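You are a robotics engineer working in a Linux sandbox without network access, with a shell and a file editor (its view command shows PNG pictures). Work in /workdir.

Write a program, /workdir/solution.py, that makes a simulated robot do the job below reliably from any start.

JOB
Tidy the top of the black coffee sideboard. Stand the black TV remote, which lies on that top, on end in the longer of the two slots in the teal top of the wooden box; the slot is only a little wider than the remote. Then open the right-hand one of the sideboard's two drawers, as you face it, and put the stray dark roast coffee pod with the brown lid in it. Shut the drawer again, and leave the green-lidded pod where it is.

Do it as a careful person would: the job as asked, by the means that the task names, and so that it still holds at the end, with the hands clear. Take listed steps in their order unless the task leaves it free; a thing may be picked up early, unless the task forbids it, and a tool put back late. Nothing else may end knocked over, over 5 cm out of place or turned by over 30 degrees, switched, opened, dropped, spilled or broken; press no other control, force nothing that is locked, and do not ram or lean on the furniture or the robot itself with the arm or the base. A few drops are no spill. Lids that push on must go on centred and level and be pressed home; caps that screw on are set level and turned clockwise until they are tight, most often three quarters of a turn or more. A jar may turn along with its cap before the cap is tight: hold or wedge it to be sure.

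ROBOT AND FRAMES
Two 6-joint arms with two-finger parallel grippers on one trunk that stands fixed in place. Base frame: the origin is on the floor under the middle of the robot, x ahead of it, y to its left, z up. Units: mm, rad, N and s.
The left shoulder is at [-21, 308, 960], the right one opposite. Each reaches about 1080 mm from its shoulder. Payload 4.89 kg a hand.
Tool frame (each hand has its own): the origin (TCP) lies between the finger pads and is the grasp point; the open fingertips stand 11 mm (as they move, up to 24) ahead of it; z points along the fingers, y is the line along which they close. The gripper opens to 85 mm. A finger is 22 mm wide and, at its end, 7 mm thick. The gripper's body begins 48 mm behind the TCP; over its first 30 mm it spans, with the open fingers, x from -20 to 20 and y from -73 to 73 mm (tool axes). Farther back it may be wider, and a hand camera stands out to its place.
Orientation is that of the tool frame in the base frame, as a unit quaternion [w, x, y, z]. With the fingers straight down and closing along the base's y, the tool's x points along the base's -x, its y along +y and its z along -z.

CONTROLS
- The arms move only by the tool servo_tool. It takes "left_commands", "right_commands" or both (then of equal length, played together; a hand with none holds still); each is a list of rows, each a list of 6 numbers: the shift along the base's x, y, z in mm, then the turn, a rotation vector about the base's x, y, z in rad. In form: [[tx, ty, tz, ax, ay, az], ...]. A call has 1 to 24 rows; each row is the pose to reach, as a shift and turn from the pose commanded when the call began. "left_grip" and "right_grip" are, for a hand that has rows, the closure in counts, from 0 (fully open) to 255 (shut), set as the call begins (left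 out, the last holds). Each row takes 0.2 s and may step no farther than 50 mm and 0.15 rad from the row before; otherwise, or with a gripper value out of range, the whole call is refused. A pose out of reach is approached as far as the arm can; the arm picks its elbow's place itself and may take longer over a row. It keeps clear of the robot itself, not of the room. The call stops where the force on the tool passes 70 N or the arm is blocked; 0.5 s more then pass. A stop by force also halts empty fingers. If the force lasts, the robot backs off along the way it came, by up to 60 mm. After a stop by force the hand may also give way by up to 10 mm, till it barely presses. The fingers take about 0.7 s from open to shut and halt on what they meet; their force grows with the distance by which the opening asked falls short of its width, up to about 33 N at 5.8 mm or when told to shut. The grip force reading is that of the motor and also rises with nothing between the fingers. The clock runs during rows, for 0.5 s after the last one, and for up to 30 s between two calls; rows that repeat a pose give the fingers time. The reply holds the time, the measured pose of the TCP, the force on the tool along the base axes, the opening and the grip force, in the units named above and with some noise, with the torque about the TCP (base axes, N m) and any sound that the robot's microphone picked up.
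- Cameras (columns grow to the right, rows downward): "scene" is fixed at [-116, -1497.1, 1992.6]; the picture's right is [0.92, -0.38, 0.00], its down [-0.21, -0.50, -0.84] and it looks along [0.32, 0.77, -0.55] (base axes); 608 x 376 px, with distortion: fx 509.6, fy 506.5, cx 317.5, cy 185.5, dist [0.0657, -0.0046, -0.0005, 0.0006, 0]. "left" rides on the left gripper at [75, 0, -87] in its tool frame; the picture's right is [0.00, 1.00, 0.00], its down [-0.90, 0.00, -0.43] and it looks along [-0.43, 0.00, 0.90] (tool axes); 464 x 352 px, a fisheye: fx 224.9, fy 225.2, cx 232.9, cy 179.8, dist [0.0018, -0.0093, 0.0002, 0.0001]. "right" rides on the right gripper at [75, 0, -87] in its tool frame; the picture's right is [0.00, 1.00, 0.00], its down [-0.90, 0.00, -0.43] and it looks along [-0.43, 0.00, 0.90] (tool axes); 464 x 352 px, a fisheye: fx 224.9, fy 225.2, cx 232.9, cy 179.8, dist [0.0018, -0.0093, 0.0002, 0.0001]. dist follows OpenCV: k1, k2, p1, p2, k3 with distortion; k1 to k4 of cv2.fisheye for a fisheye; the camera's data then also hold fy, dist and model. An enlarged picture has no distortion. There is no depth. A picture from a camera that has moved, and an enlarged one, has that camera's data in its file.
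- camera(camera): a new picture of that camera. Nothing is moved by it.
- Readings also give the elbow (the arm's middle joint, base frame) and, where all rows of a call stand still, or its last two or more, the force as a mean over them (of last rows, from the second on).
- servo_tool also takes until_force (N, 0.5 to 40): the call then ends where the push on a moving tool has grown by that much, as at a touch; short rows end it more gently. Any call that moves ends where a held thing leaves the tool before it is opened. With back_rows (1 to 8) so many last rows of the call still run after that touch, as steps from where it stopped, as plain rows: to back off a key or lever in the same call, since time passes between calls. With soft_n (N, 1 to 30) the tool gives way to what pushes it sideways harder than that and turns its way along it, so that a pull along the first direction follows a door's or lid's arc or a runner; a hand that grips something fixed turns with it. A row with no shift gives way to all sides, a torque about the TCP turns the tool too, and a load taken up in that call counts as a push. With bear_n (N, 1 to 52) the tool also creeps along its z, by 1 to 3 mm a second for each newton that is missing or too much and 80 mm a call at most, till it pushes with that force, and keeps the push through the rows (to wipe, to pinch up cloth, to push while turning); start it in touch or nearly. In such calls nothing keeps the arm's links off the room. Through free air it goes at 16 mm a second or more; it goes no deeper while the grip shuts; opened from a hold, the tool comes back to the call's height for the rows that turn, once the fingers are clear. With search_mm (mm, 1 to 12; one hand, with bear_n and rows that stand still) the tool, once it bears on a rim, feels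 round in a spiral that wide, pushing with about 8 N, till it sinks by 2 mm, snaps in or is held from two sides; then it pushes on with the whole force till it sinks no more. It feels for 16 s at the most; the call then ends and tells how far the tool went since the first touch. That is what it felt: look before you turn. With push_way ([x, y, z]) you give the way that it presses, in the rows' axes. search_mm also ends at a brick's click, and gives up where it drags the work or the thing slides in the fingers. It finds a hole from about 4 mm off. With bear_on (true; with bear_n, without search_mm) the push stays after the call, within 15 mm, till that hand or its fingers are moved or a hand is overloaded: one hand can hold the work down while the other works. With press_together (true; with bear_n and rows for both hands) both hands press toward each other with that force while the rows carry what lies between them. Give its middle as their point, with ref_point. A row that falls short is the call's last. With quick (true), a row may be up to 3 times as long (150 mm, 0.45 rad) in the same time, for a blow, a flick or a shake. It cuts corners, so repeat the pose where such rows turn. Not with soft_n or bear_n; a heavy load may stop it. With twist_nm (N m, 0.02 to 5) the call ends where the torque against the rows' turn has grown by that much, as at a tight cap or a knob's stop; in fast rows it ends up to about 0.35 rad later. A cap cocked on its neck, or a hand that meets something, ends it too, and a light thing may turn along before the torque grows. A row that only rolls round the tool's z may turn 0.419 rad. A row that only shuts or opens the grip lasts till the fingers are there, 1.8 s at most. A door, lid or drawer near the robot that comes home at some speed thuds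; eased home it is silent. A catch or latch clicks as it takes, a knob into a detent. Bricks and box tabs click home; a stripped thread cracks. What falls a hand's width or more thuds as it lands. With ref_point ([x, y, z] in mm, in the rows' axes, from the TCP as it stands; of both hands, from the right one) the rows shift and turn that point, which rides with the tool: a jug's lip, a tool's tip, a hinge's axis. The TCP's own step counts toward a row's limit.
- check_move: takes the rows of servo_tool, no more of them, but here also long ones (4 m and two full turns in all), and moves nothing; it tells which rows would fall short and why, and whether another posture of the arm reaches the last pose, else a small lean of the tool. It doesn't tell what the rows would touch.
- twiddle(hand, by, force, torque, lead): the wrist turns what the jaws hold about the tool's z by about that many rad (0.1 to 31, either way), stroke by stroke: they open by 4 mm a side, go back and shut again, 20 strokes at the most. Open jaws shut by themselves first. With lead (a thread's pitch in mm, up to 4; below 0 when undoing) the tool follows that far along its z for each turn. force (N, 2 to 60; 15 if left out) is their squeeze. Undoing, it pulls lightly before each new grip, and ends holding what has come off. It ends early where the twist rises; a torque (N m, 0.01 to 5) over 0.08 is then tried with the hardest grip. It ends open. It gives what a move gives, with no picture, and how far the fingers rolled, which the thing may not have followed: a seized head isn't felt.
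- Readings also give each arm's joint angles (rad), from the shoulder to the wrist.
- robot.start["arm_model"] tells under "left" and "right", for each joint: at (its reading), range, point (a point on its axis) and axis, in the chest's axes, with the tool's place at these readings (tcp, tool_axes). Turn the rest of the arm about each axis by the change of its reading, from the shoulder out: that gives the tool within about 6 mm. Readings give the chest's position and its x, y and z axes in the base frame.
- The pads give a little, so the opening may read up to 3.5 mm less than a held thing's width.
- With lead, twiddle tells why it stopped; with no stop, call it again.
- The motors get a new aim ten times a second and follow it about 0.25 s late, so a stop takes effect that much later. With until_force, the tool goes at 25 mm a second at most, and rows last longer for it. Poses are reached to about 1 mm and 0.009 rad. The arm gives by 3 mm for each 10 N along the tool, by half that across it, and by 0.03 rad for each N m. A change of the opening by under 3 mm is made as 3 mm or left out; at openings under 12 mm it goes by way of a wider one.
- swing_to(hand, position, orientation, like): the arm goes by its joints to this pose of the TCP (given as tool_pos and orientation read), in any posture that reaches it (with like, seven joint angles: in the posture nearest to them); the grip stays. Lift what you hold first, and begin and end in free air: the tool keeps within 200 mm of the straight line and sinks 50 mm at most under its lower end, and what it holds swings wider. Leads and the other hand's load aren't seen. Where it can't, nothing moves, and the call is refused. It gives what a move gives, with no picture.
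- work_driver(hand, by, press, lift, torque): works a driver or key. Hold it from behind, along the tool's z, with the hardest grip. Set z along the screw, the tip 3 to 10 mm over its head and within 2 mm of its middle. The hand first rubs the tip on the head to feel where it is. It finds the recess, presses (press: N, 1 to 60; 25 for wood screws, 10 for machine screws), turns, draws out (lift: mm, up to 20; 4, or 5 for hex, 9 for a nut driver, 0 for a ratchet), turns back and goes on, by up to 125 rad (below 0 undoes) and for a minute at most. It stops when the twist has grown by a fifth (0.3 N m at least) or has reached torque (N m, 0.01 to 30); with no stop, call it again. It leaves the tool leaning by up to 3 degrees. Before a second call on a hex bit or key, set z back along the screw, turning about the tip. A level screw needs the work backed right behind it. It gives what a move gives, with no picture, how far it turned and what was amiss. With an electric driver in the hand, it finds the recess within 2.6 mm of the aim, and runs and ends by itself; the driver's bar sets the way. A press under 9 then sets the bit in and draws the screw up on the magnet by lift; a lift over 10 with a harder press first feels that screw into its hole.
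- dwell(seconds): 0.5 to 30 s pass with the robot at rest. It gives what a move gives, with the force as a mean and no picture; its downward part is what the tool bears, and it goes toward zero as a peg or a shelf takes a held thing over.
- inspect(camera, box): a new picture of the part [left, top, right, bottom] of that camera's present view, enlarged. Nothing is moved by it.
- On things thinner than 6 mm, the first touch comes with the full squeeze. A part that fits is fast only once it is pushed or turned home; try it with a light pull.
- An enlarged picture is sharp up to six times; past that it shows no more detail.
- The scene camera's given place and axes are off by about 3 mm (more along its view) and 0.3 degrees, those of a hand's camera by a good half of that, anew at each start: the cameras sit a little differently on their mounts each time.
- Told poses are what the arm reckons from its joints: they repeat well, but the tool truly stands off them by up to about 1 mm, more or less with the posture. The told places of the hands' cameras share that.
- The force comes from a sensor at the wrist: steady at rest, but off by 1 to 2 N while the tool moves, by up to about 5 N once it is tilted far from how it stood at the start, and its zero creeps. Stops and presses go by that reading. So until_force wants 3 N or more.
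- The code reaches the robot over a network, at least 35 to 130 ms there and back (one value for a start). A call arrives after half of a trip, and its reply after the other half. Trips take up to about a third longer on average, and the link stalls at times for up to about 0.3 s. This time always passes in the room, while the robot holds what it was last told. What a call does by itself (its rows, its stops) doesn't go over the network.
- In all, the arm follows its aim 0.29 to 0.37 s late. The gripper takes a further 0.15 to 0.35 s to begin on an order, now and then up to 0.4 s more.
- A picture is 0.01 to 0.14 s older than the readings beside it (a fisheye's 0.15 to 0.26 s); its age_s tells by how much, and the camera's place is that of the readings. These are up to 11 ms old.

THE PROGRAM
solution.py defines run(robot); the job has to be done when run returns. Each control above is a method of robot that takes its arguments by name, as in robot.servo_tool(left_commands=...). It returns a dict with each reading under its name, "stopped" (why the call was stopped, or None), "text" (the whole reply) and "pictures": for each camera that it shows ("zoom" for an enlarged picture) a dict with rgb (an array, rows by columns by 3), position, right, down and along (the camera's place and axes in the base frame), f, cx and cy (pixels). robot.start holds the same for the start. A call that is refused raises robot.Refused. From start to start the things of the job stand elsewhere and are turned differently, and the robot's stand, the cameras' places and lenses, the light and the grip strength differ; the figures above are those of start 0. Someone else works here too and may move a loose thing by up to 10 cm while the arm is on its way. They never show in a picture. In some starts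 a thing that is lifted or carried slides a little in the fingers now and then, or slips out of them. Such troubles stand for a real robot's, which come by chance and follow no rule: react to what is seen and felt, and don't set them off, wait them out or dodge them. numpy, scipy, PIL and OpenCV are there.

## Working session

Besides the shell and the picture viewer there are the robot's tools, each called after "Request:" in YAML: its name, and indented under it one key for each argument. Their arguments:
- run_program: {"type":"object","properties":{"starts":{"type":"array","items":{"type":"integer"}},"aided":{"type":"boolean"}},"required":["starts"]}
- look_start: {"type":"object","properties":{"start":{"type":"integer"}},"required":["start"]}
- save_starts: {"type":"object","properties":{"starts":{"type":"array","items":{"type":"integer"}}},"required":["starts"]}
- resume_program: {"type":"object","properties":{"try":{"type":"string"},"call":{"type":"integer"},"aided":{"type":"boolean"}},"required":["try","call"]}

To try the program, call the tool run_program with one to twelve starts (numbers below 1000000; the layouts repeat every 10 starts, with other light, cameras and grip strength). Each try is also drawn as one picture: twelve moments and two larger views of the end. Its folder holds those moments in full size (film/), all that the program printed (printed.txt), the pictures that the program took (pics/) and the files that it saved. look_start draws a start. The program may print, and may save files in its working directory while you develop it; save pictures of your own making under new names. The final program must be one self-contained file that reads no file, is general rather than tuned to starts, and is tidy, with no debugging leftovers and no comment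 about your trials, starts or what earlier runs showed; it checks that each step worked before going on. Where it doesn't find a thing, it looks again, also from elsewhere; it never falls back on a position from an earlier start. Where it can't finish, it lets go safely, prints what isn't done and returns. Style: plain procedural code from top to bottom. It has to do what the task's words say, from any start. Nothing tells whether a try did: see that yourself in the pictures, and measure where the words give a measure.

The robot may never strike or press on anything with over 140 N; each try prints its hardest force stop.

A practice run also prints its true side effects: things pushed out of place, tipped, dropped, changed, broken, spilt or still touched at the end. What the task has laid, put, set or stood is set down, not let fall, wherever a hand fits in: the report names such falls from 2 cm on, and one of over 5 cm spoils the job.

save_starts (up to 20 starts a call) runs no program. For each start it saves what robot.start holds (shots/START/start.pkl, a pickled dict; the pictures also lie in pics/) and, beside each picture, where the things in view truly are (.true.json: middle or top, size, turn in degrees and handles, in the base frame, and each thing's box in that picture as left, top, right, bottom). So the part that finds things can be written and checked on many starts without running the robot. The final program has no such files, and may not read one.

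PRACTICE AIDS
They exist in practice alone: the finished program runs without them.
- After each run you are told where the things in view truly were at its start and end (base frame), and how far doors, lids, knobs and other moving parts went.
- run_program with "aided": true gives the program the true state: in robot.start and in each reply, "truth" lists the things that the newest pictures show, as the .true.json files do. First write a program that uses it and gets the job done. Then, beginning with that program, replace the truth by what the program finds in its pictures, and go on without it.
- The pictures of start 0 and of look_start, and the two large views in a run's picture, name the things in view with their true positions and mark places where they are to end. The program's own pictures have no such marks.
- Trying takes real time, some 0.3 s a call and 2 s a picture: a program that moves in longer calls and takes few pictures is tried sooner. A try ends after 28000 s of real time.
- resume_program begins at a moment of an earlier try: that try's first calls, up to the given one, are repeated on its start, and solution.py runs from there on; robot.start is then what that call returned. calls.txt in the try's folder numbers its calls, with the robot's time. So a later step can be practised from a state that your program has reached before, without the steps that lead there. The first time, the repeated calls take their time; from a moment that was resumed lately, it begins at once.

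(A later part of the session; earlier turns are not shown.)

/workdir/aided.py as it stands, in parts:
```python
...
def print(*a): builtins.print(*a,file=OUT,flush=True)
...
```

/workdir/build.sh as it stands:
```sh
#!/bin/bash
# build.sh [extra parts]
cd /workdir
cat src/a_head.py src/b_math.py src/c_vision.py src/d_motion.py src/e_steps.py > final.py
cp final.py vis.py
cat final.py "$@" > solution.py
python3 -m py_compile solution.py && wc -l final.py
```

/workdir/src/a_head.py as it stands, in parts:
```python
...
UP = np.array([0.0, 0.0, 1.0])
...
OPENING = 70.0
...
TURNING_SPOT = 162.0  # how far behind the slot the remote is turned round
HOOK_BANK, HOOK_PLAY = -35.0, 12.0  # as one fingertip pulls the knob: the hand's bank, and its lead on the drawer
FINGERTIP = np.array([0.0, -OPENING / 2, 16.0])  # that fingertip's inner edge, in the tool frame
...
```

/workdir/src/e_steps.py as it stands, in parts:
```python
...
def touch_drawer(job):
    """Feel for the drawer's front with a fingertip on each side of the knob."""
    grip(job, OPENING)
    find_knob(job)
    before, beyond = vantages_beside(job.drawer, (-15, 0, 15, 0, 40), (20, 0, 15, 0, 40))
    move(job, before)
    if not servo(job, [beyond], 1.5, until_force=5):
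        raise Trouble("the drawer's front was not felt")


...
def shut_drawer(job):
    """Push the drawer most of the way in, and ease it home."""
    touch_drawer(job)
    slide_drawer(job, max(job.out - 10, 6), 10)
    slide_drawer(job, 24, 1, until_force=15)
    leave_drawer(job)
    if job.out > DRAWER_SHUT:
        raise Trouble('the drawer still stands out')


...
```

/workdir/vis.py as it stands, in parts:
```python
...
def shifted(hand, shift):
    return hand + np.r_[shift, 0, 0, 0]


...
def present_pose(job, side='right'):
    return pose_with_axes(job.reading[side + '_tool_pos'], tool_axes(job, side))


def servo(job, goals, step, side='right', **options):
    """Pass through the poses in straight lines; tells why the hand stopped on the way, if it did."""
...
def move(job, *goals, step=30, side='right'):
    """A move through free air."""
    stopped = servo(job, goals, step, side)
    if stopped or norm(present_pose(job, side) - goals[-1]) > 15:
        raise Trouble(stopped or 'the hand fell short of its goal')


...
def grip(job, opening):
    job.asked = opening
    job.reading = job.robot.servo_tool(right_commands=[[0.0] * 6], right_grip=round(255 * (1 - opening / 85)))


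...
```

```bash
cd /workdir && for s in 50 53 51 55; do echo == $s; sed -n '/STEP open_drawer/,/STEP stow_pod/p;/STEP shut_drawer/,$p' runs/042_start$s/out.txt | cut -c1-190; done
```

```text
== 50
STEP open_drawer
      grip (70.0, 70.3, 0.1)
83 look15 search<find_knob<g [452, -119, 913, 0, 35, 0]
      find_knob ([482.0, -119.8, 815.7], 0.0)
88   servo touch_drawer {'until_force': 5} off [-16.3, 0.6, 0.3, 0.0, -0.0, -0.1] F [0.5, 0.1, 1.0] w 70.3 stopped in row 16 (right hand): the forc []
      touch_drawer ([], 'tcp', [485.7, -119.0, 831.0], 'tip', [495.9, -154.0, 818.8], 'F', [0.5, 0.1, 1.0], 'w', 70.3, 'out', 0.0)
96   servo hook_knob {'until_force': 5} off [0.5, -0.1, 14.3, -0.3, -0.0, -0.1] F [1.7, -0.4, 2.6] w 70.8 stopped in row 16 (right hand): the forc []
      hook_knob ([], 'tcp', [456.4, -119.0, 813.3], 'tip', [494.2, -119.3, 820.3], 'F', [1.7, -0.4, 2.6], 'w', 70.8, 'out', 0.0)
      slide_drawer ([-217.0, 10.0], 'tcp', [244.2, -118.9, 815.8], 'tip', [282.0, -119.3, 823.3], 'F', [18.7, -3.4, 10.2], 'w', 74.5, 'out', 212.2)
108 look16 search<find_knob<g [240, -119, 913, 0, 35, 0]
      find_knob ([272.6, -119.9, 815.7], 209.4)
STEP stow_pod
STEP shut_drawer
      grip (70.0, 70.0, 0.0)
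150 look22 search<find_knob<g [243, -119, 913, 0, 35, -1]
      find_knob ([272.8, -119.7, 815.7], 209.2)
155   servo touch_drawer {'until_force': 5} off [-16.4, 0.3, -0.1, 0.2, -0.0, 0.1] F [0.6, 0.6, 0.7] w 70.0 stopped in row 16 (right hand): the forc []
      touch_drawer ([], 'tcp', [276.4, -118.7, 830.6], 'tip', [286.7, -153.7, 818.3], 'F', [0.6, 0.6, 0.7], 'w', 70.0, 'out', 209.2)
      slide_drawer ([199.2, 10.0], 'tcp', [470.0, -119.1, 829.9], 'tip', [480.3, -154.1, 817.5], 'F', [-16.5, 0.9, 2.0], 'w', 72.0, 'out', 15.6)
165   servo slide_drawer {'until_force': 15} off [-9.5, 0.4, 1.5, -0.2, 0.3, -0.2] F [-8.6, 0.6, 5.0] w 64.4 stopped in row 24 (right hand): the forc []
      slide_drawer ([24.0, 1.0], 'tcp', [484.5, -118.8, 831.4], 'tip', [494.7, -153.8, 819.2], 'F', [-8.6, 0.6, 5.0], 'w', 64.4, 'out', 1.1)
169 look23 search<find_knob<g [451, -119, 913, -1, 35, 0]
      find_knob ([481.6, -119.5, 815.7], 0.4)
STEP <lambda>
== 53
STEP open_drawer
      grip (70.0, 70.5, 0.0)
79 look15 search<find_knob<g [455, -121, 908, 0, 35, 0]
      find_knob ([485.1, -120.3, 811.6], 0.1)
84   servo touch_drawer {'until_force': 5} off [-18.9, 0.2, -0.1, 0.1, -0.2, -0.3] F [1.8, -0.7, 0.1] w 70.5 stopped in row 14 (right hand): the forc []
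      touch_drawer ([], 'tcp', [486.2, -120.0, 826.5], 'tip', [496.5, -155.0, 814.4], 'F', [1.8, -0.7, 0.1], 'w', 70.5, 'out', 0.1)
92   servo hook_knob {'until_force': 5} off [-0.1, 0.1, 19.0, -0.4, 0.3, -0.2] F [2.6, -0.4, 1.8] w 70.7 stopped in row 14 (right hand): the forc []
      hook_knob ([], 'tcp', [456.3, -119.9, 813.5], 'tip', [494.1, -120.1, 820.6], 'F', [2.6, -0.4, 1.8], 'w', 70.7, 'out', 0.1)
      slide_drawer ([-216.9, 10.0], 'tcp', [244.8, -120.0, 816.0], 'tip', [282.6, -120.2, 823.5], 'F', [18.5, -4.4, 8.8], 'w', 74.0, 'out', 211.6)
104 look16 search<find_knob<g [243, -120, 908, 0, 35, 0]
      find_knob ([278.2, -120.5, 811.6], 206.9)
STEP stow_pod
STEP shut_drawer
      grip (70.0, 69.9, 0.0)
145 look22 search<find_knob<g [248, -120, 908, 0, 35, 0]
      find_knob ([278.4, -120.6, 811.6], 206.7)
150   servo touch_drawer {'until_force': 5} off [-20.2, 0.8, 0.1, 0.0, -0.1, -0.1] F [2.0, -0.4, -0.3] w 69.9 stopped in row 13 (right hand): the forc []
      touch_drawer ([], 'tcp', [278.2, -119.3, 826.7], 'tip', [288.4, -154.3, 814.5], 'F', [2.0, -0.4, -0.3], 'w', 69.9, 'out', 206.7)
      slide_drawer ([196.7, 10.0], 'tcp', [469.4, -119.7, 826.3], 'tip', [479.6, -154.7, 814.1], 'F', [-14.4, 0.3, 0.0], 'w', 71.6, 'out', 15.5)
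160   servo slide_drawer {'until_force': 15} off [-8.2, 0.0, 1.0, -0.2, 0.5, 0.1] F [-3.9, -0.6, 1.1] w 63.7 stopped in row 24 (right hand): the forc []
      slide_drawer ([24.0, 1.0], 'tcp', [485.2, -119.7, 827.3], 'tip', [495.4, -154.8, 815.1], 'F', [-3.9, -0.6, 1.1], 'w', 63.7, 'out', -0.3)
161   servo move {} off [40.7, -0.7, -46.8, 0.0, 0.4, 0.1] F [3.4, -0.4, -0.6] w 69.9 stopped in row 2 (right hand): the held  []
TROUBLE Trouble('stopped in row 2 (right hand): the held thing left the tool; the commanded pose is now the measured one')
      grip (70.0, 69.9, 0.1)
STEP shut_drawer
      grip (70.0, 69.9, 0.0)
168 look23 search<find_knob<g [455, -120, 909, 0, 35, 0]
      find_knob ([484.9, -120.6, 811.6], 0.2)
173   servo touch_drawer {'until_force': 5} off [-18.8, 0.2, -0.2, 0.0, -0.4, -0.1] F [2.2, 0.0, -0.4] w 69.9 stopped in row 14 (right hand): the forc []
      touch_drawer ([], 'tcp', [486.1, -120.0, 826.4], 'tip', [496.3, -155.0, 814.1], 'F', [2.2, 0.0, -0.4], 'w', 69.9, 'out', 0.2)
      slide_drawer ([6.0, 10.0], 'tcp', [486.4, -119.7, 826.0], 'tip', [496.7, -154.7, 813.9], 'F', [-14.0, -0.6, -0.1], 'w', 71.3, 'out', -0.1)
176   servo slide_drawer {'until_force': 15} off [-25.1, 0.0, 1.3, -0.1, -0.0, 0.1] F [-3.3, -0.6, 1.1] w 64.5 stopped in row 7 (right hand): the force []
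      slide_drawer ([24.0, 1.0], 'tcp', [485.3, -119.7, 827.3], 'tip', [495.5, -154.7, 815.1], 'F', [-3.3, -0.6, 1.1], 'w', 64.5, 'out', 1.0)
180 look24 search<find_knob<g [454, -121, 909, 0, 35, 0]
      find_knob ([485.1, -120.4, 811.6], -0.0)
STEP <lambda>
== 51
STEP open_drawer
      grip (70.0, 70.0, 0.0)
145 look33 search<find_knob<g [449, -122, 914, -1, 35, 0]
      find_knob ([479.3, -121.3, 816.8], -0.4)
151   servo touch_drawer {'until_force': 5} off [-13.4, 0.6, -0.2, 0.1, 0.2, 0.1] F [-1.7, 0.1, -1.2] w 70.0 stopped in row 18 (right hand): the forc []
      touch_drawer ([], 'tcp', [485.9, -120.8, 831.6], 'tip', [496.2, -155.8, 819.3], 'F', [-1.7, 0.1, -1.2], 'w', 70.0, 'out', -0.4)
160   servo hook_knob {'until_force': 5} off [0.0, -0.1, 14.6, -0.0, -0.2, -0.3] F [0.1, 0.3, 0.9] w 70.4 stopped in row 17 (right hand): the forc []
      hook_knob ([], 'tcp', [456.1, -120.8, 814.2], 'tip', [493.9, -121.0, 821.4], 'F', [0.1, 0.3, 0.9], 'w', 70.4, 'out', -0.4)
      slide_drawer ([-217.4, 10.0], 'tcp', [242.6, -120.8, 816.4], 'tip', [280.4, -121.2, 823.8], 'F', [13.0, -3.4, 6.0], 'w', 71.5, 'out', 213.1)
172 look34 search<find_knob<g [236, -120, 914, 0, 35, 0]
      find_knob ([267.2, -121.4, 816.8], 211.8)
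STEP stow_pod
STEP shut_drawer
      grip (70.0, 70.4, 0.1)
220 look40 search<find_knob<g [238, -120, 914, -1, 35, 0]
      find_knob ([267.4, -121.5, 816.8], 211.5)
225   servo touch_drawer {'until_force': 5} off [-13.9, -0.3, 0.1, 0.1, 0.2, 0.1] F [-1.3, 1.0, -1.5] w 70.4 stopped in row 17 (right hand): the forc []
      touch_drawer ([], 'tcp', [273.5, -121.1, 831.9], 'tip', [283.8, -156.1, 819.6], 'F', [-1.3, 1.0, -1.5], 'w', 70.4, 'out', 211.5)
      slide_drawer ([201.5, 10.0], 'tcp', [471.0, -121.4, 831.8], 'tip', [481.2, -156.4, 819.5], 'F', [-13.1, 1.9, 0.8], 'w', 71.3, 'out', 14.0)
234   servo slide_drawer {'until_force': 15} off [-9.4, -0.1, 0.6, 0.0, -0.0, -0.3] F [-2.8, 1.1, -0.9] w 68.0 stopped in row 19 (right hand): the forc []
      slide_drawer ([24.0, 1.0], 'tcp', [485.6, -121.6, 832.4], 'tip', [495.8, -156.6, 820.2], 'F', [-2.8, 1.1, -0.9], 'w', 68.0, 'out', -0.6)
238 look41 search<find_knob<g [449, -121, 914, 0, 35, 0]
      find_knob ([479.1, -121.4, 816.8], -0.1)
STEP <lambda>
== 55
STEP open_drawer
      grip (70.0, 70.4, 0.1)
85 look15 search<find_knob<g [452, -122, 912, 0, 35, 0]
      find_knob ([481.8, -121.3, 815.4], 0.1)
91   servo touch_drawer {'until_force': 5} off [-16.1, 0.1, 0.2, -0.1, 0.2, -0.1] F [0.6, -2.2, -0.1] w 70.4 stopped in row 16 (right hand): the forc []
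      touch_drawer ([], 'tcp', [485.7, -121.1, 830.6], 'tip', [496.2, -156.1, 818.5], 'F', [0.6, -2.2, -0.1], 'w', 70.4, 'out', 0.1)
99   servo hook_knob {'until_force': 5} off [0.0, -0.2, 14.8, -0.1, 0.1, -0.2] F [2.3, -2.0, 1.9] w 70.4 stopped in row 16 (right hand): the forc []
      hook_knob ([], 'tcp', [455.9, -121.5, 813.4], 'tip', [493.7, -121.3, 820.5], 'F', [2.3, -2.0, 1.9], 'w', 70.4, 'out', 0.1)
      slide_drawer ([-216.9, 10.0], 'tcp', [242.4, -121.9, 814.8], 'tip', [280.2, -121.8, 822.1], 'F', [11.2, -0.1, 5.4], 'w', 71.7, 'out', 213.6)
111 look16 search<find_knob<g [238, -124, 911, 1, 35, 0]
      find_knob ([268.5, -121.5, 815.4], 213.4)
STEP stow_pod
STEP shut_drawer
      grip (70.0, 70.0, 0.1)
154 look22 search<find_knob<g [239, -122, 912, 0, 35, 0]
      find_knob ([269.2, -121.4, 815.4], 212.7)
159   servo touch_drawer {'until_force': 5} off [-17.0, -0.3, -0.4, 0.1, -0.0, 0.3] F [1.3, -2.5, 0.3] w 70.4 stopped in row 15 (right hand): the forc []
      touch_drawer ([], 'tcp', [272.2, -123.0, 830.0], 'tip', [282.8, -157.8, 817.5], 'F', [1.3, -2.5, 0.3], 'w', 70.4, 'out', 212.7)
      slide_drawer ([202.7, 10.0], 'tcp', [472.3, -122.6, 829.6], 'tip', [482.5, -157.6, 817.4], 'F', [-7.5, -4.9, -2.2], 'w', 70.7, 'out', 12.6)
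169   servo slide_drawer {'until_force': 15} off [-11.6, 0.6, 1.0, 0.0, -0.3, -0.0] F [-6.3, -1.9, 1.9] w 61.2 stopped in row 22 (right hand): the forc []
      slide_drawer ([24.0, 1.0], 'tcp', [484.7, -121.8, 830.6], 'tip', [494.9, -156.8, 818.3], 'F', [-6.3, -1.9, 1.9], 'w', 61.2, 'out', 0.2)
173 look23 search<find_knob<g [451, -122, 913, 0, 35, 0]
      find_knob ([481.7, -121.5, 815.4], 0.2)
STEP <lambda>
```

```bash
cd /workdir && sed -i 's/(-15, 0, 15, 0, 40), (20, 0, 15, 0, 40)/(-15, 0, 15, 0, 35), (20, 0, 15, 0, 35)/; s/slide_drawer(job, 24, 1, until_force=15)/slide_drawer(job, 24, 1, until_force=10)/' src/e_steps.py && sed -i 's/HOOK_BANK, HOOK_PLAY = -35.0, 12.0 /HOOK_BANK, HOOK_PLAY = -35.0, 8.0 /' src/a_head.py && ./build.sh src/z_dev.py; sed -n '/STEP stand_remote/,/STEP open_drawer/p' runs/042_start51/out.txt | cut -c1-170 | head -90
```

```text
1203 final.py
STEP stand_remote
22 look5 search<measure_box<g [698, -312, 1138, 0, 0, 0]
      measure_box ([627.9, -263.1, 998.8], 0.0)
25 look6 search<approach_remote<pick_remote [778, -263, 1134, 0, 0, 0]
      grip (70.0, 70.4, 0.0)
30 look7 hover_over<g<approach_remote [843, -340, 1038, -42, -1, 0]
32 look8 hover_over<g<approach_remote [844, -338, 976, -43, 0, 0]
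      hover_over ([819.1, -314.5, 930.6], [844.8, -338.3, 945.8, -42.9, -0.0, 0.0], 'clear', 33.4)
34   servo close_on {'until_force': 8} off [0.2, 0.2, 0.6, 0.1, 0.1, 0.1] F [0.4, 0.1, 0.5] w 70.0  []
      grip (30, 46.1, 45.0)
36 look9 measure_hold<g<pick_remote [845, -338, 947, -43, 0, 0]
      measure_hold ([119.9, 0.0, 15.9], 0.0, '')
42 look10 measure_hold<g<pick_remote [825, -263, 966, 0, 0, 0]
      measure_hold ([119.9, -0.0, 25.0], -3.9, '')
43   servo move {} off [189.2, 0.5, -124.8, 0.2, -57.9, -0.3] F [-0.1, 0.3, -1.3] w 30.0 stopped in row 5 (right hand): the held  []
TROUBLE Trouble('stopped in row 5 (right hand): the held thing left the tool; the commanded pose is now the measured one')
      grip (70.0, 70.0, 0.0)
STEP stand_remote
51 look11 find_remote_in_slot<g<stand_remote [613, -313, 1189, 0, 0, 0]
54 look12 find_remote_in_slot<g<stand_remote [717, -334, 1189, 0, 0, 0]
56 look13 find_remote_in_slot<g<stand_remote [678, -203, 1189, 0, 0, 0]
      find_remote_in_slot None
59 look14 search<measure_box<g [698, -314, 1139, -1, 0, 0]
      measure_box ([627.8, -263.0, 998.7], -0.1)
62 look15 search<approach_remote<pick_remote [778, -263, 1133, 0, 0, 0]
      grip (70.0, 70.0, 0.0)
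65 look16 hover_over<g<approach_remote [820, -257, 1037, 8, -1, 0]
67 look17 hover_over<g<approach_remote [820, -256, 976, 8, 0, 0]
      hover_over ([786.0, -261.1, 930.4], [820.6, -256.1, 945.6, 8.2, 0.0, 0.0], 'clear', 46.8)
69   servo close_on {'until_force': 8} off [-0.0, -0.1, -0.3, 0.0, 0.2, -0.4] F [-0.4, 0.0, 0.5] w 70.0  []
      grip (30, 46.1, 44.3)
72 look18 measure_hold<g<pick_remote [820, -256, 946, 8, 0, 0]
      measure_hold ([119.6, 0.0, 14.2], 0.3, '')
75 look19 measure_hold<g<pick_remote [825, -263, 965, 0, 0, 0]
      measure_hold ([119.7, 0.0, 14.9], 0.3, '')
78   servo move {} off [180.7, -0.4, -109.7, -0.0, -53.1, -0.2] F [0.3, -0.2, -1.4] w 30.0 stopped in row 7 (right hand): the held  []
TROUBLE Trouble('stopped in row 7 (right hand): the held thing left the tool; the commanded pose is now the measured one')
      grip (70.0, 70.0, 0.1)
STEP stand_remote
85 look20 find_remote_in_slot<g<stand_remote [612, -313, 1189, 0, 0, 0]
88 look21 find_remote_in_slot<g<stand_remote [717, -334, 1188, 0, 0, 0]
90 look22 find_remote_in_slot<g<stand_remote [678, -204, 1188, 0, 0, 0]
      find_remote_in_slot None
93 look23 search<measure_box<g [698, -313, 1139, 0, 0, 0]
      measure_box ([628.3, -263.1, 999.0], -0.1)
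96 look24 search<approach_remote<pick_remote [779, -263, 1134, 0, 0, 0]
      grip (70.0, 70.0, 0.0)
99 look25 hover_over<g<approach_remote [818, -266, 1034, -2, 0, 0]
102 look26 hover_over<g<approach_remote [817, -266, 975, -1, 1, 0]
      hover_over ([783.0, -264.0, 930.2], [817.9, -264.9, 945.6, -1.5, 0.3, 0.0], 'clear', 43.0)
104   servo close_on {'until_force': 8} off [-0.1, -0.1, -0.2, -0.1, -0.1, -0.3] F [-0.4, 0.0, 0.5] w 70.0  []
      grip (30, 46.1, 45.0)
106 look27 measure_hold<g<pick_remote [818, -265, 946, -2, 0, 0]
      measure_hold ([120.0, -0.0, 14.6], 0.2, '')
110 look28 measure_hold<g<pick_remote [826, -263, 966, 0, 0, 0]
      measure_hold ([119.9, -0.0, 14.9], 0.1, '')
116 look29 measure_hold<g<lower_into_slot [612, -263, 1151, 0, 90, 0]
      measure_hold ([119.3, 0.0, 17.2], -0.7, '')
121   servo set_down {'until_force': 6} off [-0.0, 0.2, 0.5, -0.1, 0.1, 0.1] F [0.0, 1.4, -2.4] w 46.1  []
124   servo set_down {'until_force': 4} off [-0.1, -0.0, 19.4, -0.1, 0.2, 0.1] F [0.3, 2.3, -1.3] w 46.1 stopped in row 13 (right hand): the forc []
126   servo set_down {'until_force': 4} off [-0.3, -0.0, 19.4, -0.1, 0.2, 0.1] F [0.6, 2.2, -0.8] w 46.1 stopped in row 4 (right hand): the force []
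      set_down 4.4
      grip (70.0, 70.0, 0.0)
133 look30 find_remote_in_slot<g<stand_remote [613, -313, 1189, 0, 0, 0]
136 look31 find_remote_in_slot<g<stand_remote [718, -334, 1189, 0, 0, 0]
138 look32 find_remote_in_slot<g<stand_remote [678, -203, 1189, 0, 0, 0]
      find_remote_in_slot ([627.5, -264.2, 1013.2], [0.2, -0.7, 100.0], 0.4)
STEP open_drawer
```

Request:
run_program:
  starts: [53,55,50]

```text
start 53: the program ran to its end; ended at 168 s after 105 calls; force stops 0; side effects: none; picture: runs/043_start53/film.png
truly, at the start (base frame, mm): tv remote middle [831.0, -317.0, 928.0], turned -176.0 degrees; coffee pod drawer middle [645.0, -120.0, 802.0], slid to 0.0 (shut 0.0, open 288.0); dark roast coffee pod middle [550.0, -200.0, 941.0], turned -90.0 degrees; brew button middle [588.0, 15.0, 1114.0], slid to -0.0 (shut 0.0, open 2.0); cup size dial middle [575.0, -72.0, 1137.0], turned to 0.0 degrees (shut 0.0, open 100.0); brewer lid middle [683.0, -30.0, 1200.0], turned to -0.0 degrees (shut 0.0, open 80.0); shape sorter middle [630.0, -310.0, 958.0], turned 90.0 degrees; pod coffee brewer middle [710.0, 32.0, 1050.0], turned -90.0 degrees; brewer water tank middle [765.0, 115.0, 1042.0], turned -90.0 degrees; frother button middle [570.0, 310.0, 941.0], slid to -0.0 (shut 0.0, open 2.0)
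truly, at the end (base frame, mm): tv remote middle [627.0, -263.0, 1012.0], turned -89.0 degrees; coffee pod drawer middle [645.0, -120.0, 802.0], slid to -0.0 (shut 0.0, open 288.0); dark roast coffee pod middle [575.0, -87.0, 792.0], turned -79.0 degrees; remote power button middle [617.0, -264.0, 1067.0], slid to -0.0 (shut 0.0, open 2.0); volume up button middle [617.0, -264.0, 1027.0], slid to -0.0 (shut 0.0, open 2.0); cup size dial middle [575.0, -72.0, 1137.0], turned to 0.0 degrees (shut 0.0, open 100.0); volume down button middle [617.0, -264.0, 997.0], slid to -0.0 (shut 0.0, open 2.0); brew button middle [588.0, 15.0, 1114.0], slid to -0.0 (shut 0.0, open 2.0); shape sorter middle [630.0, -310.0, 958.0], turned 90.0 degrees; frother button middle [570.0, 310.0, 941.0], slid to -0.0 (shut 0.0, open 2.0); brewer lid middle [683.0, -30.0, 1200.0], turned to -0.0 degrees (shut 0.0, open 80.0); milk frother base middle [630.0, 310.0, 943.0], turned -90.0 degrees; brewer water tank middle [765.0, 115.0, 1042.0], turned -90.0 degrees; decaf coffee pod middle [570.0, 470.0, 941.0], turned -90.0 degrees; pod coffee brewer middle [710.0, 32.0, 1050.0], turned -90.0 degrees
truly, parts that move: coffee pod drawer slides from 0 (shut) to 288 (open) mm: 0 at the start, 0 to 204.1 on the way, -0 at the end; brew button slides from 0 (shut) to 2 (open) mm: -0 at the start, -0 to -0 on the way, -0 at the end; cup size dial turns from 0 (shut) to 100 (open) degrees: 0 at the start, 0 to 0 on the way, 0 at the end; brewer lid turns from 0 (shut) to 80 (open) degrees: -0 at the start, -0 to -0 on the way, -0 at the end; frother button slides from 0 (shut) to 2 (open) mm: -0 at the start, -0 to -0 on the way, -0 at the end; volume down button slides from 0 (shut) to 2 (open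) mm: -0 at the start, -0 to -0 on the way, -0 at the end; volume up button slides from 0 (shut) to 2 (open) mm: -0 at the start, -0 to -0 on the way, -0 at the end; remote power button slides from 0 (shut) to 2 (open) mm: -0 at the start, -0 to -0 on the way, -0 at the end

start 55: the program ran to its end; ended at 175 s after 106 calls; force stops 0; side effects: none; picture: runs/043_start55/film.png
truly, at the start (base frame, mm): tv remote middle [799.0, -231.0, 928.0], turned 54.0 degrees; coffee pod drawer middle [645.0, -120.0, 802.0], slid to 0.0 (shut 0.0, open 288.0); dark roast coffee pod middle [550.0, -200.0, 941.0], turned -90.0 degrees; brew button middle [588.0, 15.0, 1114.0], slid to -0.0 (shut 0.0, open 2.0); cup size dial middle [575.0, -72.0, 1137.0], turned to 0.0 degrees (shut 0.0, open 100.0); brewer lid middle [683.0, -30.0, 1200.0], turned to -0.0 degrees (shut 0.0, open 80.0); pod coffee brewer middle [710.0, 32.0, 1050.0], turned -90.0 degrees; shape sorter middle [630.0, -310.0, 958.0], turned 90.0 degrees; brewer water tank middle [765.0, 115.0, 1042.0], turned -90.0 degrees; frother button middle [570.0, 310.0, 941.0], slid to -0.0 (shut 0.0, open 2.0); milk frother base middle [630.0, 310.0, 943.0], turned -90.0 degrees; remote power button middle [754.0, -199.0, 938.0], slid to -0.0 (shut 0.0, open 2.0); volume up button middle [787.0, -222.0, 938.0], slid to -0.0 (shut 0.0, open 2.0); volume down button middle [811.0, -240.0, 938.0], slid to -0.0 (shut 0.0, open 2.0)
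truly, at the end (base frame, mm): tv remote middle [628.0, -263.0, 1012.0], turned -90.0 degrees; coffee pod drawer middle [645.0, -120.0, 802.0], slid to 0.0 (shut 0.0, open 288.0); dark roast coffee pod middle [573.0, -87.0, 792.0], turned -72.0 degrees; remote power button middle [619.0, -263.0, 1067.0], slid to -0.0 (shut 0.0, open 2.0); volume up button middle [619.0, -263.0, 1027.0], slid to -0.0 (shut 0.0, open 2.0); cup size dial middle [575.0, -72.0, 1137.0], turned to 0.0 degrees (shut 0.0, open 100.0); brew button middle [588.0, 15.0, 1114.0], slid to -0.0 (shut 0.0, open 2.0); volume down button middle [619.0, -263.0, 997.0], slid to -0.0 (shut 0.0, open 2.0); shape sorter middle [630.0, -310.0, 958.0], turned 90.0 degrees; frother button middle [570.0, 310.0, 941.0], slid to -0.0 (shut 0.0, open 2.0); brewer lid middle [683.0, -30.0, 1200.0], turned to -0.0 degrees (shut 0.0, open 80.0); milk frother base middle [630.0, 310.0, 943.0], turned -90.0 degrees; brewer water tank middle [765.0, 115.0, 1042.0], turned -90.0 degrees; decaf coffee pod middle [570.0, 470.0, 941.0], turned -90.0 degrees; pod coffee brewer middle [710.0, 32.0, 1050.0], turned -90.0 degrees
truly, parts that move: coffee pod drawer slides from 0 (shut) to 288 (open) mm: 0 at the start, 0 to 211.1 on the way, 0 at the end; brew button slides from 0 (shut) to 2 (open) mm: -0 at the start, -0 to -0 on the way, -0 at the end; cup size dial turns from 0 (shut) to 100 (open) degrees: 0 at the start, 0 to 0 on the way, 0 at the end; brewer lid turns from 0 (shut) to 80 (open) degrees: -0 at the start, -0 to -0 on the way, -0 at the end; frother button slides from 0 (shut) to 2 (open) mm: -0 at the start, -0 to -0 on the way, -0 at the end; remote power button slides from 0 (shut) to 2 (open)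 mm: -0 at the start, -0 to -0 on the way, -0 at the end; volume up button slides from 0 (shut) to 2 (open) mm: -0 at the start, -0 to -0 on the way, -0 at the end; volume down button slides from 0 (shut) to 2 (open) mm: -0 at the start, -0 to -0 on the way, -0 at the end

start 50: the program ran to its end; ended at 233 s after 168 calls; force stops 0; side effects: none; picture: runs/043_start50/film.png
truly, at the start (base frame, mm): tv remote middle [861.0, -319.0, 928.0], turned -23.0 degrees; coffee pod drawer middle [645.0, -120.0, 802.0], slid to 0.0 (shut 0.0, open 288.0); dark roast coffee pod middle [534.0, -159.0, 941.0], turned -82.0 degrees; brew button middle [588.0, 15.0, 1114.0], slid to -0.0 (shut 0.0, open 2.0); cup size dial middle [575.0, -72.0, 1137.0], turned to 0.0 degrees (shut 0.0, open 100.0); brewer lid middle [683.0, -30.0, 1200.0], turned to -0.0 degrees (shut 0.0, open 80.0); pod coffee brewer middle [710.0, 32.0, 1050.0], turned -90.0 degrees; brewer water tank middle [765.0, 115.0, 1042.0], turned -90.0 degrees; frother button middle [570.0, 310.0, 941.0], slid to -0.0 (shut 0.0, open 2.0); milk frother base middle [630.0, 310.0, 943.0], turned -90.0 degrees; shape sorter middle [630.0, -310.0, 958.0], turned 90.0 degrees
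truly, at the end (base frame, mm): tv remote middle [635.0, -272.0, 1012.0], turned 90.0 degrees; coffee pod drawer middle [645.0, -120.0, 802.0], slid to -0.0 (shut 0.0, open 288.0); dark roast coffee pod middle [573.0, -87.0, 792.0], turned -98.0 degrees; volume down button middle [626.0, -272.0, 1027.0], slid to -0.0 (shut 0.0, open 2.0); cup size dial middle [575.0, -72.0, 1137.0], turned to 0.0 degrees (shut 0.0, open 100.0); brew button middle [588.0, 15.0, 1114.0], slid to -0.0 (shut 0.0, open 2.0); volume up button middle [626.0, -272.0, 997.0], slid to -0.0 (shut 0.0, open 2.0); shape sorter middle [630.0, -310.0, 958.0], turned 90.0 degrees; frother button middle [570.0, 310.0, 941.0], slid to -0.0 (shut 0.0, open 2.0); brewer lid middle [683.0, -30.0, 1200.0], turned to -0.0 degrees (shut 0.0, open 80.0); milk frother base middle [630.0, 310.0, 943.0], turned -90.0 degrees; brewer water tank middle [765.0, 115.0, 1042.0], turned -90.0 degrees; decaf coffee pod middle [570.0, 470.0, 941.0], turned -90.0 degrees; pod coffee brewer middle [710.0, 32.0, 1050.0], turned -90.0 degrees
truly, parts that move: coffee pod drawer slides from 0 (shut) to 288 (open) mm: 0 at the start, 0 to 204.6 on the way, -0 at the end; brew button slides from 0 (shut) to 2 (open) mm: -0 at the start, -0 to -0 on the way, -0 at the end; cup size dial turns from 0 (shut) to 100 (open) degrees: 0 at the start, 0 to 0 on the way, 0 at the end; brewer lid turns from 0 (shut) to 80 (open) degrees: -0 at the start, -0 to -0 on the way, -0 at the end; frother button slides from 0 (shut) to 2 (open) mm: -0 at the start, -0 to -0 on the way, -0 at the end; volume down button slides from 0 (shut) to 2 (open) mm: -0 at the start, -0 to -0 on the way, -0 at the end; volume up button slides from 0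 (shut) to 2 (open) mm: -0 at the start, -0 to -0 on the way, -0 at the end; remote power button slides from 0 (shut) to 2 (open) mm: -0 at the start, -0 to -0 on the way, -0 at the end
49 stand_rem slip
80 stand_rem slip
123 stand_rem the thing slipped out of the fingers
```

```bash
cd /workdir && for s in 53 55 50; do echo == $s; sed -n '/STEP open_drawer/,/STEP stow_pod/p;/STEP shut_drawer/,$p' runs/043_start$s/out.txt | grep -E 'touch_drawer \(|hook_knob \(|slide_drawer|find_knob \(' | cut -c1-170; done; sed -n '/STEP stand_remote/,/STEP open_drawer/p' runs/043_start50/out.txt | cut -c1-170 | tail -n +10
```

```text
== 53
      find_knob ([485.6, -120.3, 811.4], -0.4)
      touch_drawer ([], 'tcp', [486.8, -120.3, 826.9], 'tip', [496.0, -155.4, 814.1], 'F', [1.3, -0.6, -0.1], 'w', 70.5, 'out', -0.4)
      hook_knob ([], 'tcp', [456.5, -120.1, 813.4], 'tip', [494.3, -120.2, 820.5], 'F', [2.5, -0.8, 1.3], 'w', 70.7, 'out', -0.4)
      slide_drawer ([-213.4, 10.0], 'tcp', [249.0, -120.9, 816.4], 'tip', [286.8, -121.2, 823.6], 'F', [18.9, -3.8, 8.5], 'w', 74.0, 'out', 207.1)
      find_knob ([283.1, -120.2, 811.4], 202.0)
      find_knob ([282.6, -120.6, 811.4], 202.5)
      touch_drawer ([], 'tcp', [282.5, -119.5, 826.2], 'tip', [291.8, -154.5, 813.1], 'F', [2.2, -0.6, -0.3], 'w', 69.9, 'out', 202.5)
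      slide_drawer ([192.5, 10.0], 'tcp', [469.6, -120.0, 825.4], 'tip', [478.6, -155.0, 812.3], 'F', [-14.4, -0.9, -0.3], 'w', 71.6, 'out', 15.4)
161   servo slide_drawer {'until_force': 10} off [-6.9, 0.3, 0.4, -0.0, 0.3, -0.1] F [-0.6, 0.3, -0.4] w 69.9 stopped in row 22 (right hand): the forc []
      slide_drawer ([24.0, 1.0], 'tcp', [486.7, -119.7, 825.8], 'tip', [495.8, -154.8, 812.8], 'F', [-0.6, 0.3, -0.4], 'w', 69.9, 'out', -1.7)
      find_knob ([485.4, -120.6, 811.4], -0.3)
== 55
      find_knob ([481.7, -121.5, 815.5], -1.2)
      touch_drawer ([], 'tcp', [486.4, -121.1, 830.1], 'tip', [495.6, -156.1, 817.1], 'F', [1.0, -2.1, 0.3], 'w', 70.4, 'out', -1.2)
      hook_knob ([], 'tcp', [456.7, -121.4, 813.2], 'tip', [494.5, -121.7, 820.4], 'F', [1.9, -1.9, 2.0], 'w', 70.4, 'out', -1.2)
      slide_drawer ([-214.2, 10.0], 'tcp', [245.4, -120.9, 814.6], 'tip', [283.2, -121.3, 821.8], 'F', [11.4, -4.7, 6.0], 'w', 72.1, 'out', 210.1)
      find_knob ([270.4, -121.3, 815.5], 210.1)
      find_knob ([271.6, -121.6, 815.5], 208.9)
      touch_drawer ([], 'tcp', [275.5, -120.3, 830.1], 'tip', [284.7, -155.3, 816.9], 'F', [0.4, -2.1, 0.2], 'w', 70.0, 'out', 208.9)
      slide_drawer ([198.9, 10.0], 'tcp', [470.9, -120.5, 830.1], 'tip', [480.0, -155.5, 816.9], 'F', [-7.6, -1.0, -1.5], 'w', 70.4, 'out', 13.5)
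168   servo slide_drawer {'until_force': 10} off [-8.4, 0.2, 0.2, -0.1, -0.0, 0.1] F [-0.1, -1.6, 0.6] w 70.0 stopped in row 21 (right hand): the forc []
      slide_drawer ([24.0, 1.0], 'tcp', [486.5, -120.4, 830.3], 'tip', [495.5, -155.4, 817.0], 'F', [-0.1, -1.6, 0.6], 'w', 70.0, 'out', -2.1)
      find_knob ([481.6, -121.6, 815.5], -1.1)
== 50
      find_knob ([481.5, -119.6, 816.0], 0.2)
      touch_drawer ([], 'tcp', [486.1, -119.5, 830.4], 'tip', [495.4, -154.5, 817.3], 'F', [0.6, 0.2, 0.9], 'w', 70.3, 'out', 0.2)
      hook_knob ([], 'tcp', [456.7, -119.3, 813.3], 'tip', [494.5, -119.2, 820.4], 'F', [1.8, 0.3, 3.0], 'w', 70.8, 'out', 0.2)
      slide_drawer ([-212.8, 10.0], 'tcp', [249.3, -120.0, 815.7], 'tip', [287.1, -120.2, 823.2], 'F', [19.1, -2.4, 9.8], 'w', 74.8, 'out', 207.6)
      find_knob ([277.0, -119.9, 816.0], 204.7)
      find_knob ([276.8, -119.9, 816.0], 204.8)
      touch_drawer ([], 'tcp', [282.1, -119.4, 830.3], 'tip', [291.3, -154.5, 817.4], 'F', [-0.2, 0.4, 1.3], 'w', 70.3, 'out', 204.8)
      slide_drawer ([194.8, 10.0], 'tcp', [471.0, -119.6, 829.8], 'tip', [480.1, -154.7, 816.9], 'F', [-17.1, -1.9, 1.0], 'w', 72.0, 'out', 15.9)
227   servo slide_drawer {'until_force': 10} off [-8.8, 0.3, 0.3, -0.1, 0.3, -0.2] F [-1.8, -0.4, 1.2] w 70.8 stopped in row 22 (right hand): the forc []
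      slide_drawer ([24.0, 1.0], 'tcp', [486.2, -119.3, 830.1], 'tip', [495.3, -154.5, 817.4], 'F', [-1.8, -0.4, 1.2], 'w', 70.8, 'out', 0.7)
      find_knob ([481.5, -119.6, 816.0], 0.1)
      grip (30, 45.9, 22.2)
39 look9 measure_hold<g<pick_remote [848, -352, 947, -113, 1, 0]
      measure_hold ([120.6, 0.0, 15.0], 0.1, '')
46 look10 measure_hold<g<pick_remote [827, -261, 966, 0, 0, 0]
      measure_hold ([121.2, 0.0, 15.1], 0.1, '')
49   servo move {} off [165.3, 0.1, -68.9, 0.3, -43.4, 0.2] F [1.3, -0.2, 1.0] w 30.5 stopped in row 10 (right hand): the held []
TROUBLE Trouble('stopped in row 10 (right hand): the held thing left the tool; the commanded pose is now the measured one')
      grip (70.0, 70.3, 0.0)
STEP stand_remote
57 look11 find_remote_in_slot<g<stand_remote [614, -310, 1188, 0, 0, 0]
60 look12 find_remote_in_slot<g<stand_remote [719, -331, 1188, 0, 0, 0]
63 look13 find_remote_in_slot<g<stand_remote [679, -200, 1188, 0, 0, 0]
      find_remote_in_slot None
66 look14 search<measure_box<g [700, -310, 1138, 0, 0, 0]
      measure_box ([629.6, -260.3, 998.2], -0.1)
68 look15 search<approach_remote<pick_remote [779, -260, 1133, 0, 0, 0]
      grip (70.0, 70.3, 0.0)
72 look16 hover_over<g<approach_remote [826, -277, 1036, -12, 2, 0]
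74 look17 hover_over<g<approach_remote [826, -277, 976, -12, 0, 0]
      hover_over ([791.7, -269.8, 931.0], [825.8, -276.6, 946.7, -11.4, 0.8, 0.0], 'clear', 49.7)
76   servo close_on {'until_force': 8} off [0.3, -0.1, -0.0, 0.1, -0.1, 0.4] F [0.1, 0.2, 0.0] w 70.0  []
      grip (30, 45.9, 21.4)
78 look18 measure_hold<g<pick_remote [826, -277, 947, -11, 1, 0]
      measure_hold ([120.6, 0.0, 15.1], -0.1, '')
80   servo move {} off [-0.8, -4.7, -0.3, -8.2, 0.1, -0.3] F [0.1, 0.5, -0.5] w 30.0 stopped in row 5 (right hand): the held  []
TROUBLE Trouble('stopped in row 5 (right hand): the held thing left the tool; the commanded pose is now the measured one')
      grip (70.0, 70.3, 0.0)
STEP stand_remote
88 look19 find_remote_in_slot<g<stand_remote [614, -310, 1188, 0, 0, 0]
91 look20 find_remote_in_slot<g<stand_remote [720, -331, 1188, 0, 0, 0]
93 look21 find_remote_in_slot<g<stand_remote [680, -200, 1188, 0, 0, 0]
      find_remote_in_slot None
96 look22 search<measure_box<g [700, -310, 1138, 0, 0, 0]
      measure_box ([629.4, -260.4, 998.0], -0.1)
99 look23 search<approach_remote<pick_remote [780, -261, 1132, 0, 0, 0]
      grip (70.0, 70.0, 0.1)
102 look24 hover_over<g<approach_remote [825, -277, 1037, -12, 1, 0]
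105 look25 hover_over<g<approach_remote [826, -276, 976, -11, 0, 0]
      hover_over ([791.6, -269.3, 931.2], [825.8, -276.3, 946.5, -11.5, 0.2, 0.0], 'clear', 51.0)
107   servo close_on {'until_force': 8} off [0.3, 0.4, -0.1, -0.2, 0.1, -0.1] F [0.1, 0.4, 0.2] w 70.0  []
      grip (30, 45.9, 22.0)
110 look26 measure_hold<g<pick_remote [826, -276, 946, -12, 0, 0]
      measure_hold ([120.2, -0.0, 15.0], -0.0, '')
113 look27 measure_hold<g<pick_remote [826, -262, 965, 0, 0, 0]
      measure_hold ([120.3, 0.0, 15.4], -0.2, '')
119 look28 measure_hold<g<lower_into_slot [614, -260, 1150, 0, 90, 0]
      measure_hold ([120.0, -0.0, 15.1], -0.3, '')
123   servo set_down {'until_force': 6} off [-0.4, -0.3, 47.2, 0.3, 0.6, 0.2] F [0.7, 0.3, 2.7] w 30.5 stopped in row 8 (right hand): the held  []
TROUBLE Trouble('the thing slipped out of the fingers')
      grip (70.0, 70.3, 0.1)
STEP stand_remote
132 look29 find_remote_in_slot<g<stand_remote [614, -310, 1188, 0, 0, 0]
135 look30 find_remote_in_slot<g<stand_remote [720, -331, 1188, 0, 0, 0]
138 look31 find_remote_in_slot<g<stand_remote [680, -201, 1188, 0, 0, 0]
      find_remote_in_slot ([637.9, -270.9, 1012.4], [-3.4, 0.6, 99.9], 2.0)
STEP open_drawer
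```

View /workdir/runs/043_start50/film.png

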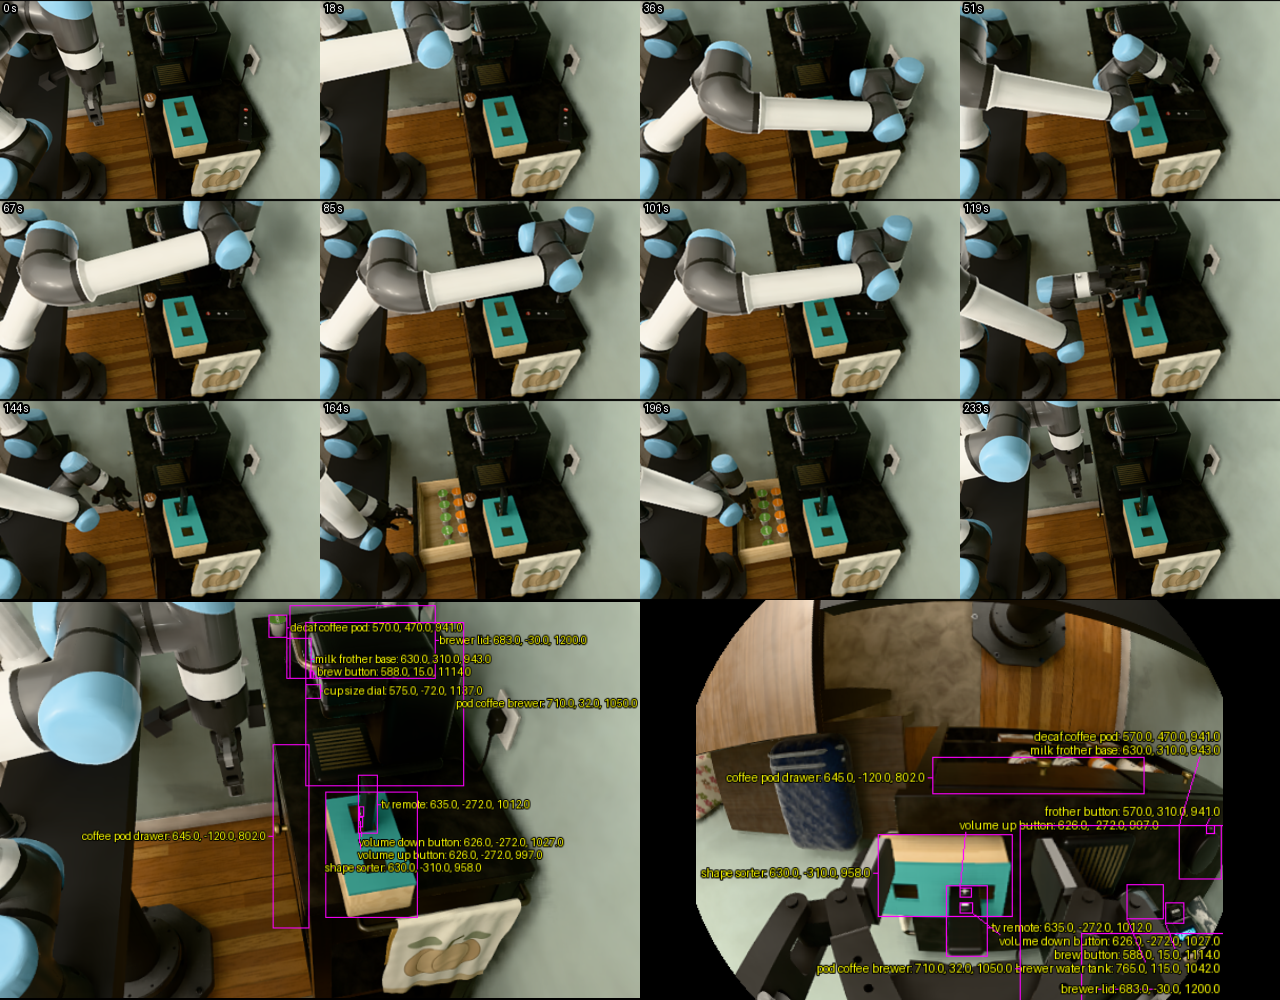

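```bash
cd /workdir && cat src/y_drop.py src/y_lean.py; grep -l "let fall\|let it fall" -r runs/*/printed.txt 2>/dev/null | head; ls runs | sed 's/_start.*//' | uniq -c | tr '\n' ' '
```

```text
# ================= practice only: open the fingers on the way to the slot, to exercise the recovery
import random
_move = move
_LEFT = [4]
def move(job, *goals, step=30, side='right'):
    who = sys._getframe(1).f_code.co_name
    if who == 'bring_remote' and _LEFT[0]:
        _LEFT[0] -= 1
        share = _RNG.uniform(0.55, 1.0)
        p = path([present_pose(job), *goals], step)
        _move(job, *p[:round(share * len(p))], step=step)
        grip(job, 56)
        raise Trouble('test drop at %.2f' % share)
    return _move(job, *goals, step=step, side=side)
def _run(robot):
    global _RNG
    _RNG = random.Random(int(robot.start['pictures']['right']['rgb'].sum()))
    job = SimpleNamespace(robot=robot, reading=robot.start, asked=85, gains=1.0, room={}, out=0, pod_taken=False, remote_taken=False)
    attempt(job, survey, 2)
    pickle.dump(job.box, open('box.pkl', 'wb'))
    print(attempt(job, stand_remote, 9))


# ================= practice only: leave the remote leaning in the slot, to exercise the recovery
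_LEANS = {861: [(25, 25), (-25, 0), (0, -32)], 820: [(25, 0), (-25, 25), (12, 8)], 848: [(25, -25), (-25, -25), (0, 32)],
          831: [(-8, 0), (20, 28), (0, -20)]}
_find = find_remote_in_slot
def find_remote_in_slot(job):
    job.last = _find(job); return job.last
def _stage(job, back, side):
    remote = job.last
    grasp = max(upper_end_grasps(remote), key=lambda g: -abs(g[4] - (75 if back >= 0 else 40)) + .01 * g[2])
    before, _, drawn, _ = straightening(job, remote, grasp)
    grip(job, OPENING); travel(job, before); close_on(job, grasp, REMOTE_WIDTH, 30); move(job, drawn, step=8)
    hold = hold_of(grasp, remote)
    goal = remote_in_slot(job.box.slot, back, -side, .5 * np.sign(back), .5 * np.sign(side))
    rel = remote.axes.T @ attitude(*grasp[3:]); off = (grasp[:3] - remote.place) @ remote.axes
    end = pose_with_axes(goal.place + goal.axes @ off, goal.axes @ rel)
    up = shifted(end, (goal.sunk - 45) * goal.axis)
    _say('STAGE', back, side, 'clear', clearance(job, [up, end], ('remote',)))
    servo(job, [up], 6, until_force=8)
    servo(job, [shifted(end, 3 * UP)], 3, until_force=4)
    grip(job, OPENING)
    move(job, shifted(present_pose(job), 30 * UP - 50 * tool_axes(job)[:, 2]))
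    job.room['remote'] = [block(job.box.slot, (-60, -60, 0), (60, 60, 100))]
def _run(robot):
    job = SimpleNamespace(robot=robot, reading=robot.start, asked=85, gains=1.0, room={}, out=0, pod_taken=False, remote_taken=False)
    t = robot.start.get('truth'); t = t if isinstance(t, list) else (t or {}).get('things', [])
    key = int([x for x in t if x['name'] == 'tv remote'][0]['centre'][0])
    attempt(job, survey, 2)
    attempt(job, stand_remote, 8)
    pickle.dump(job.box, open('box.pkl', 'wb'))
    for lean in _LEANS[key]:
        attempt(job, lambda job: _stage(job, *lean), 1)
        if attempt(job, stand_remote, 5) is not None: break
      1 002       1 003       1 004       1 005      10 006       3 007       8 008       8 009       6 010       3 011      10 012      10 013       4 014       4 015       6 016       1 017       1 018       1 019       1 020       1 021      10 022      10 023       1 024       1 025       1 026       6 027       1 028       1 029       1 030       1 031       1 032       1 033       1 034       1 035      10 036       1 037       1 038       1 039       1 040       2 041       4 042       3 043 
```

```bash
cd /workdir && awk '$2>110 && $2<130' runs/043_start50/calls.txt; cat > src/y_tmp.py <<'EOF'


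def run(robot):
    job = SimpleNamespace(robot=robot, reading=robot.dwell(seconds=0.5), asked=30)
    print(np.round(present_pose(job)), job.reading['right_opening'])
    servo(job, [shifted(present_pose(job), -42 * UP)], 8)
    print(np.round(present_pose(job)), job.reading['right_opening'])
    grip(job, OPENING)
    robot.dwell(seconds=1)
    move(job, shifted(present_pose(job), [-50, 0, 60]))
EOF
./build.sh src/y_tmp.py; awk '$2>50 && $2<64' runs/043_start53/calls.txt; grep -n "lower_into\|set_down" runs/043_start53/out.txt | cut -c1-120
```

```text
99 112.2 s servo_tool
100 113.3 s dwell
101 113.4 s camera
102 118.3 s servo_tool
103 119.4 s dwell
104 119.5 s camera
105 120.5 s servo_tool
106 123.2 s servo_tool
107 124.8 s dwell
108 126.3 s servo_tool
109 128.0 s servo_tool
1203 final.py
38 51.6 s servo_tool
39 52.7 s dwell
40 52.7 s camera
41 53.7 s servo_tool
42 58.0 s servo_tool
43 60.9 s servo_tool
44 62.3 s servo_tool
45 63.6 s servo_tool
26:53 look11 measure_hold<g<lower_into_slot [614, -262, 1146, 1, 90, 0]
28:58   servo set_down {'until_force': 6} off [0.2, -0.0, -0.1, -0.2, -0.1, 0.0] F [5.1, -0.3, -2.0] w 45.9  []
29:61   servo set_down {'until_force': 4} off [0.2, -0.1, 20.2, -0.2, -0.0, 0.0] F [5.4, -0.5, -1.0] w 45.9 stopped in r
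30:62   servo set_down {'until_force': 4} off [-0.1, -0.2, 20.2, -0.1, -0.0, 0.1] F [5.6, -0.6, -0.2] w 45.9 stopped in 
31:      set_down 5.2
58:132   servo set_down {'until_force': 6} off [0.4, -0.3, 0.3, -0.2, -0.0, 0.0] F [0.7, 0.3, 0.2] w 47.5  []
59:136   servo set_down {'until_force': 4} off [0.5, -0.2, 15.5, -0.2, -0.0, 0.0] F [0.9, -0.4, 0.8] w 47.5 stopped in r
60:137   servo set_down {'until_force': 4} off [0.6, -0.1, 15.4, -0.2, -0.0, 0.0] F [0.9, -0.2, 0.7] w 47.5 stopped in r
61:      set_down 0.4
```

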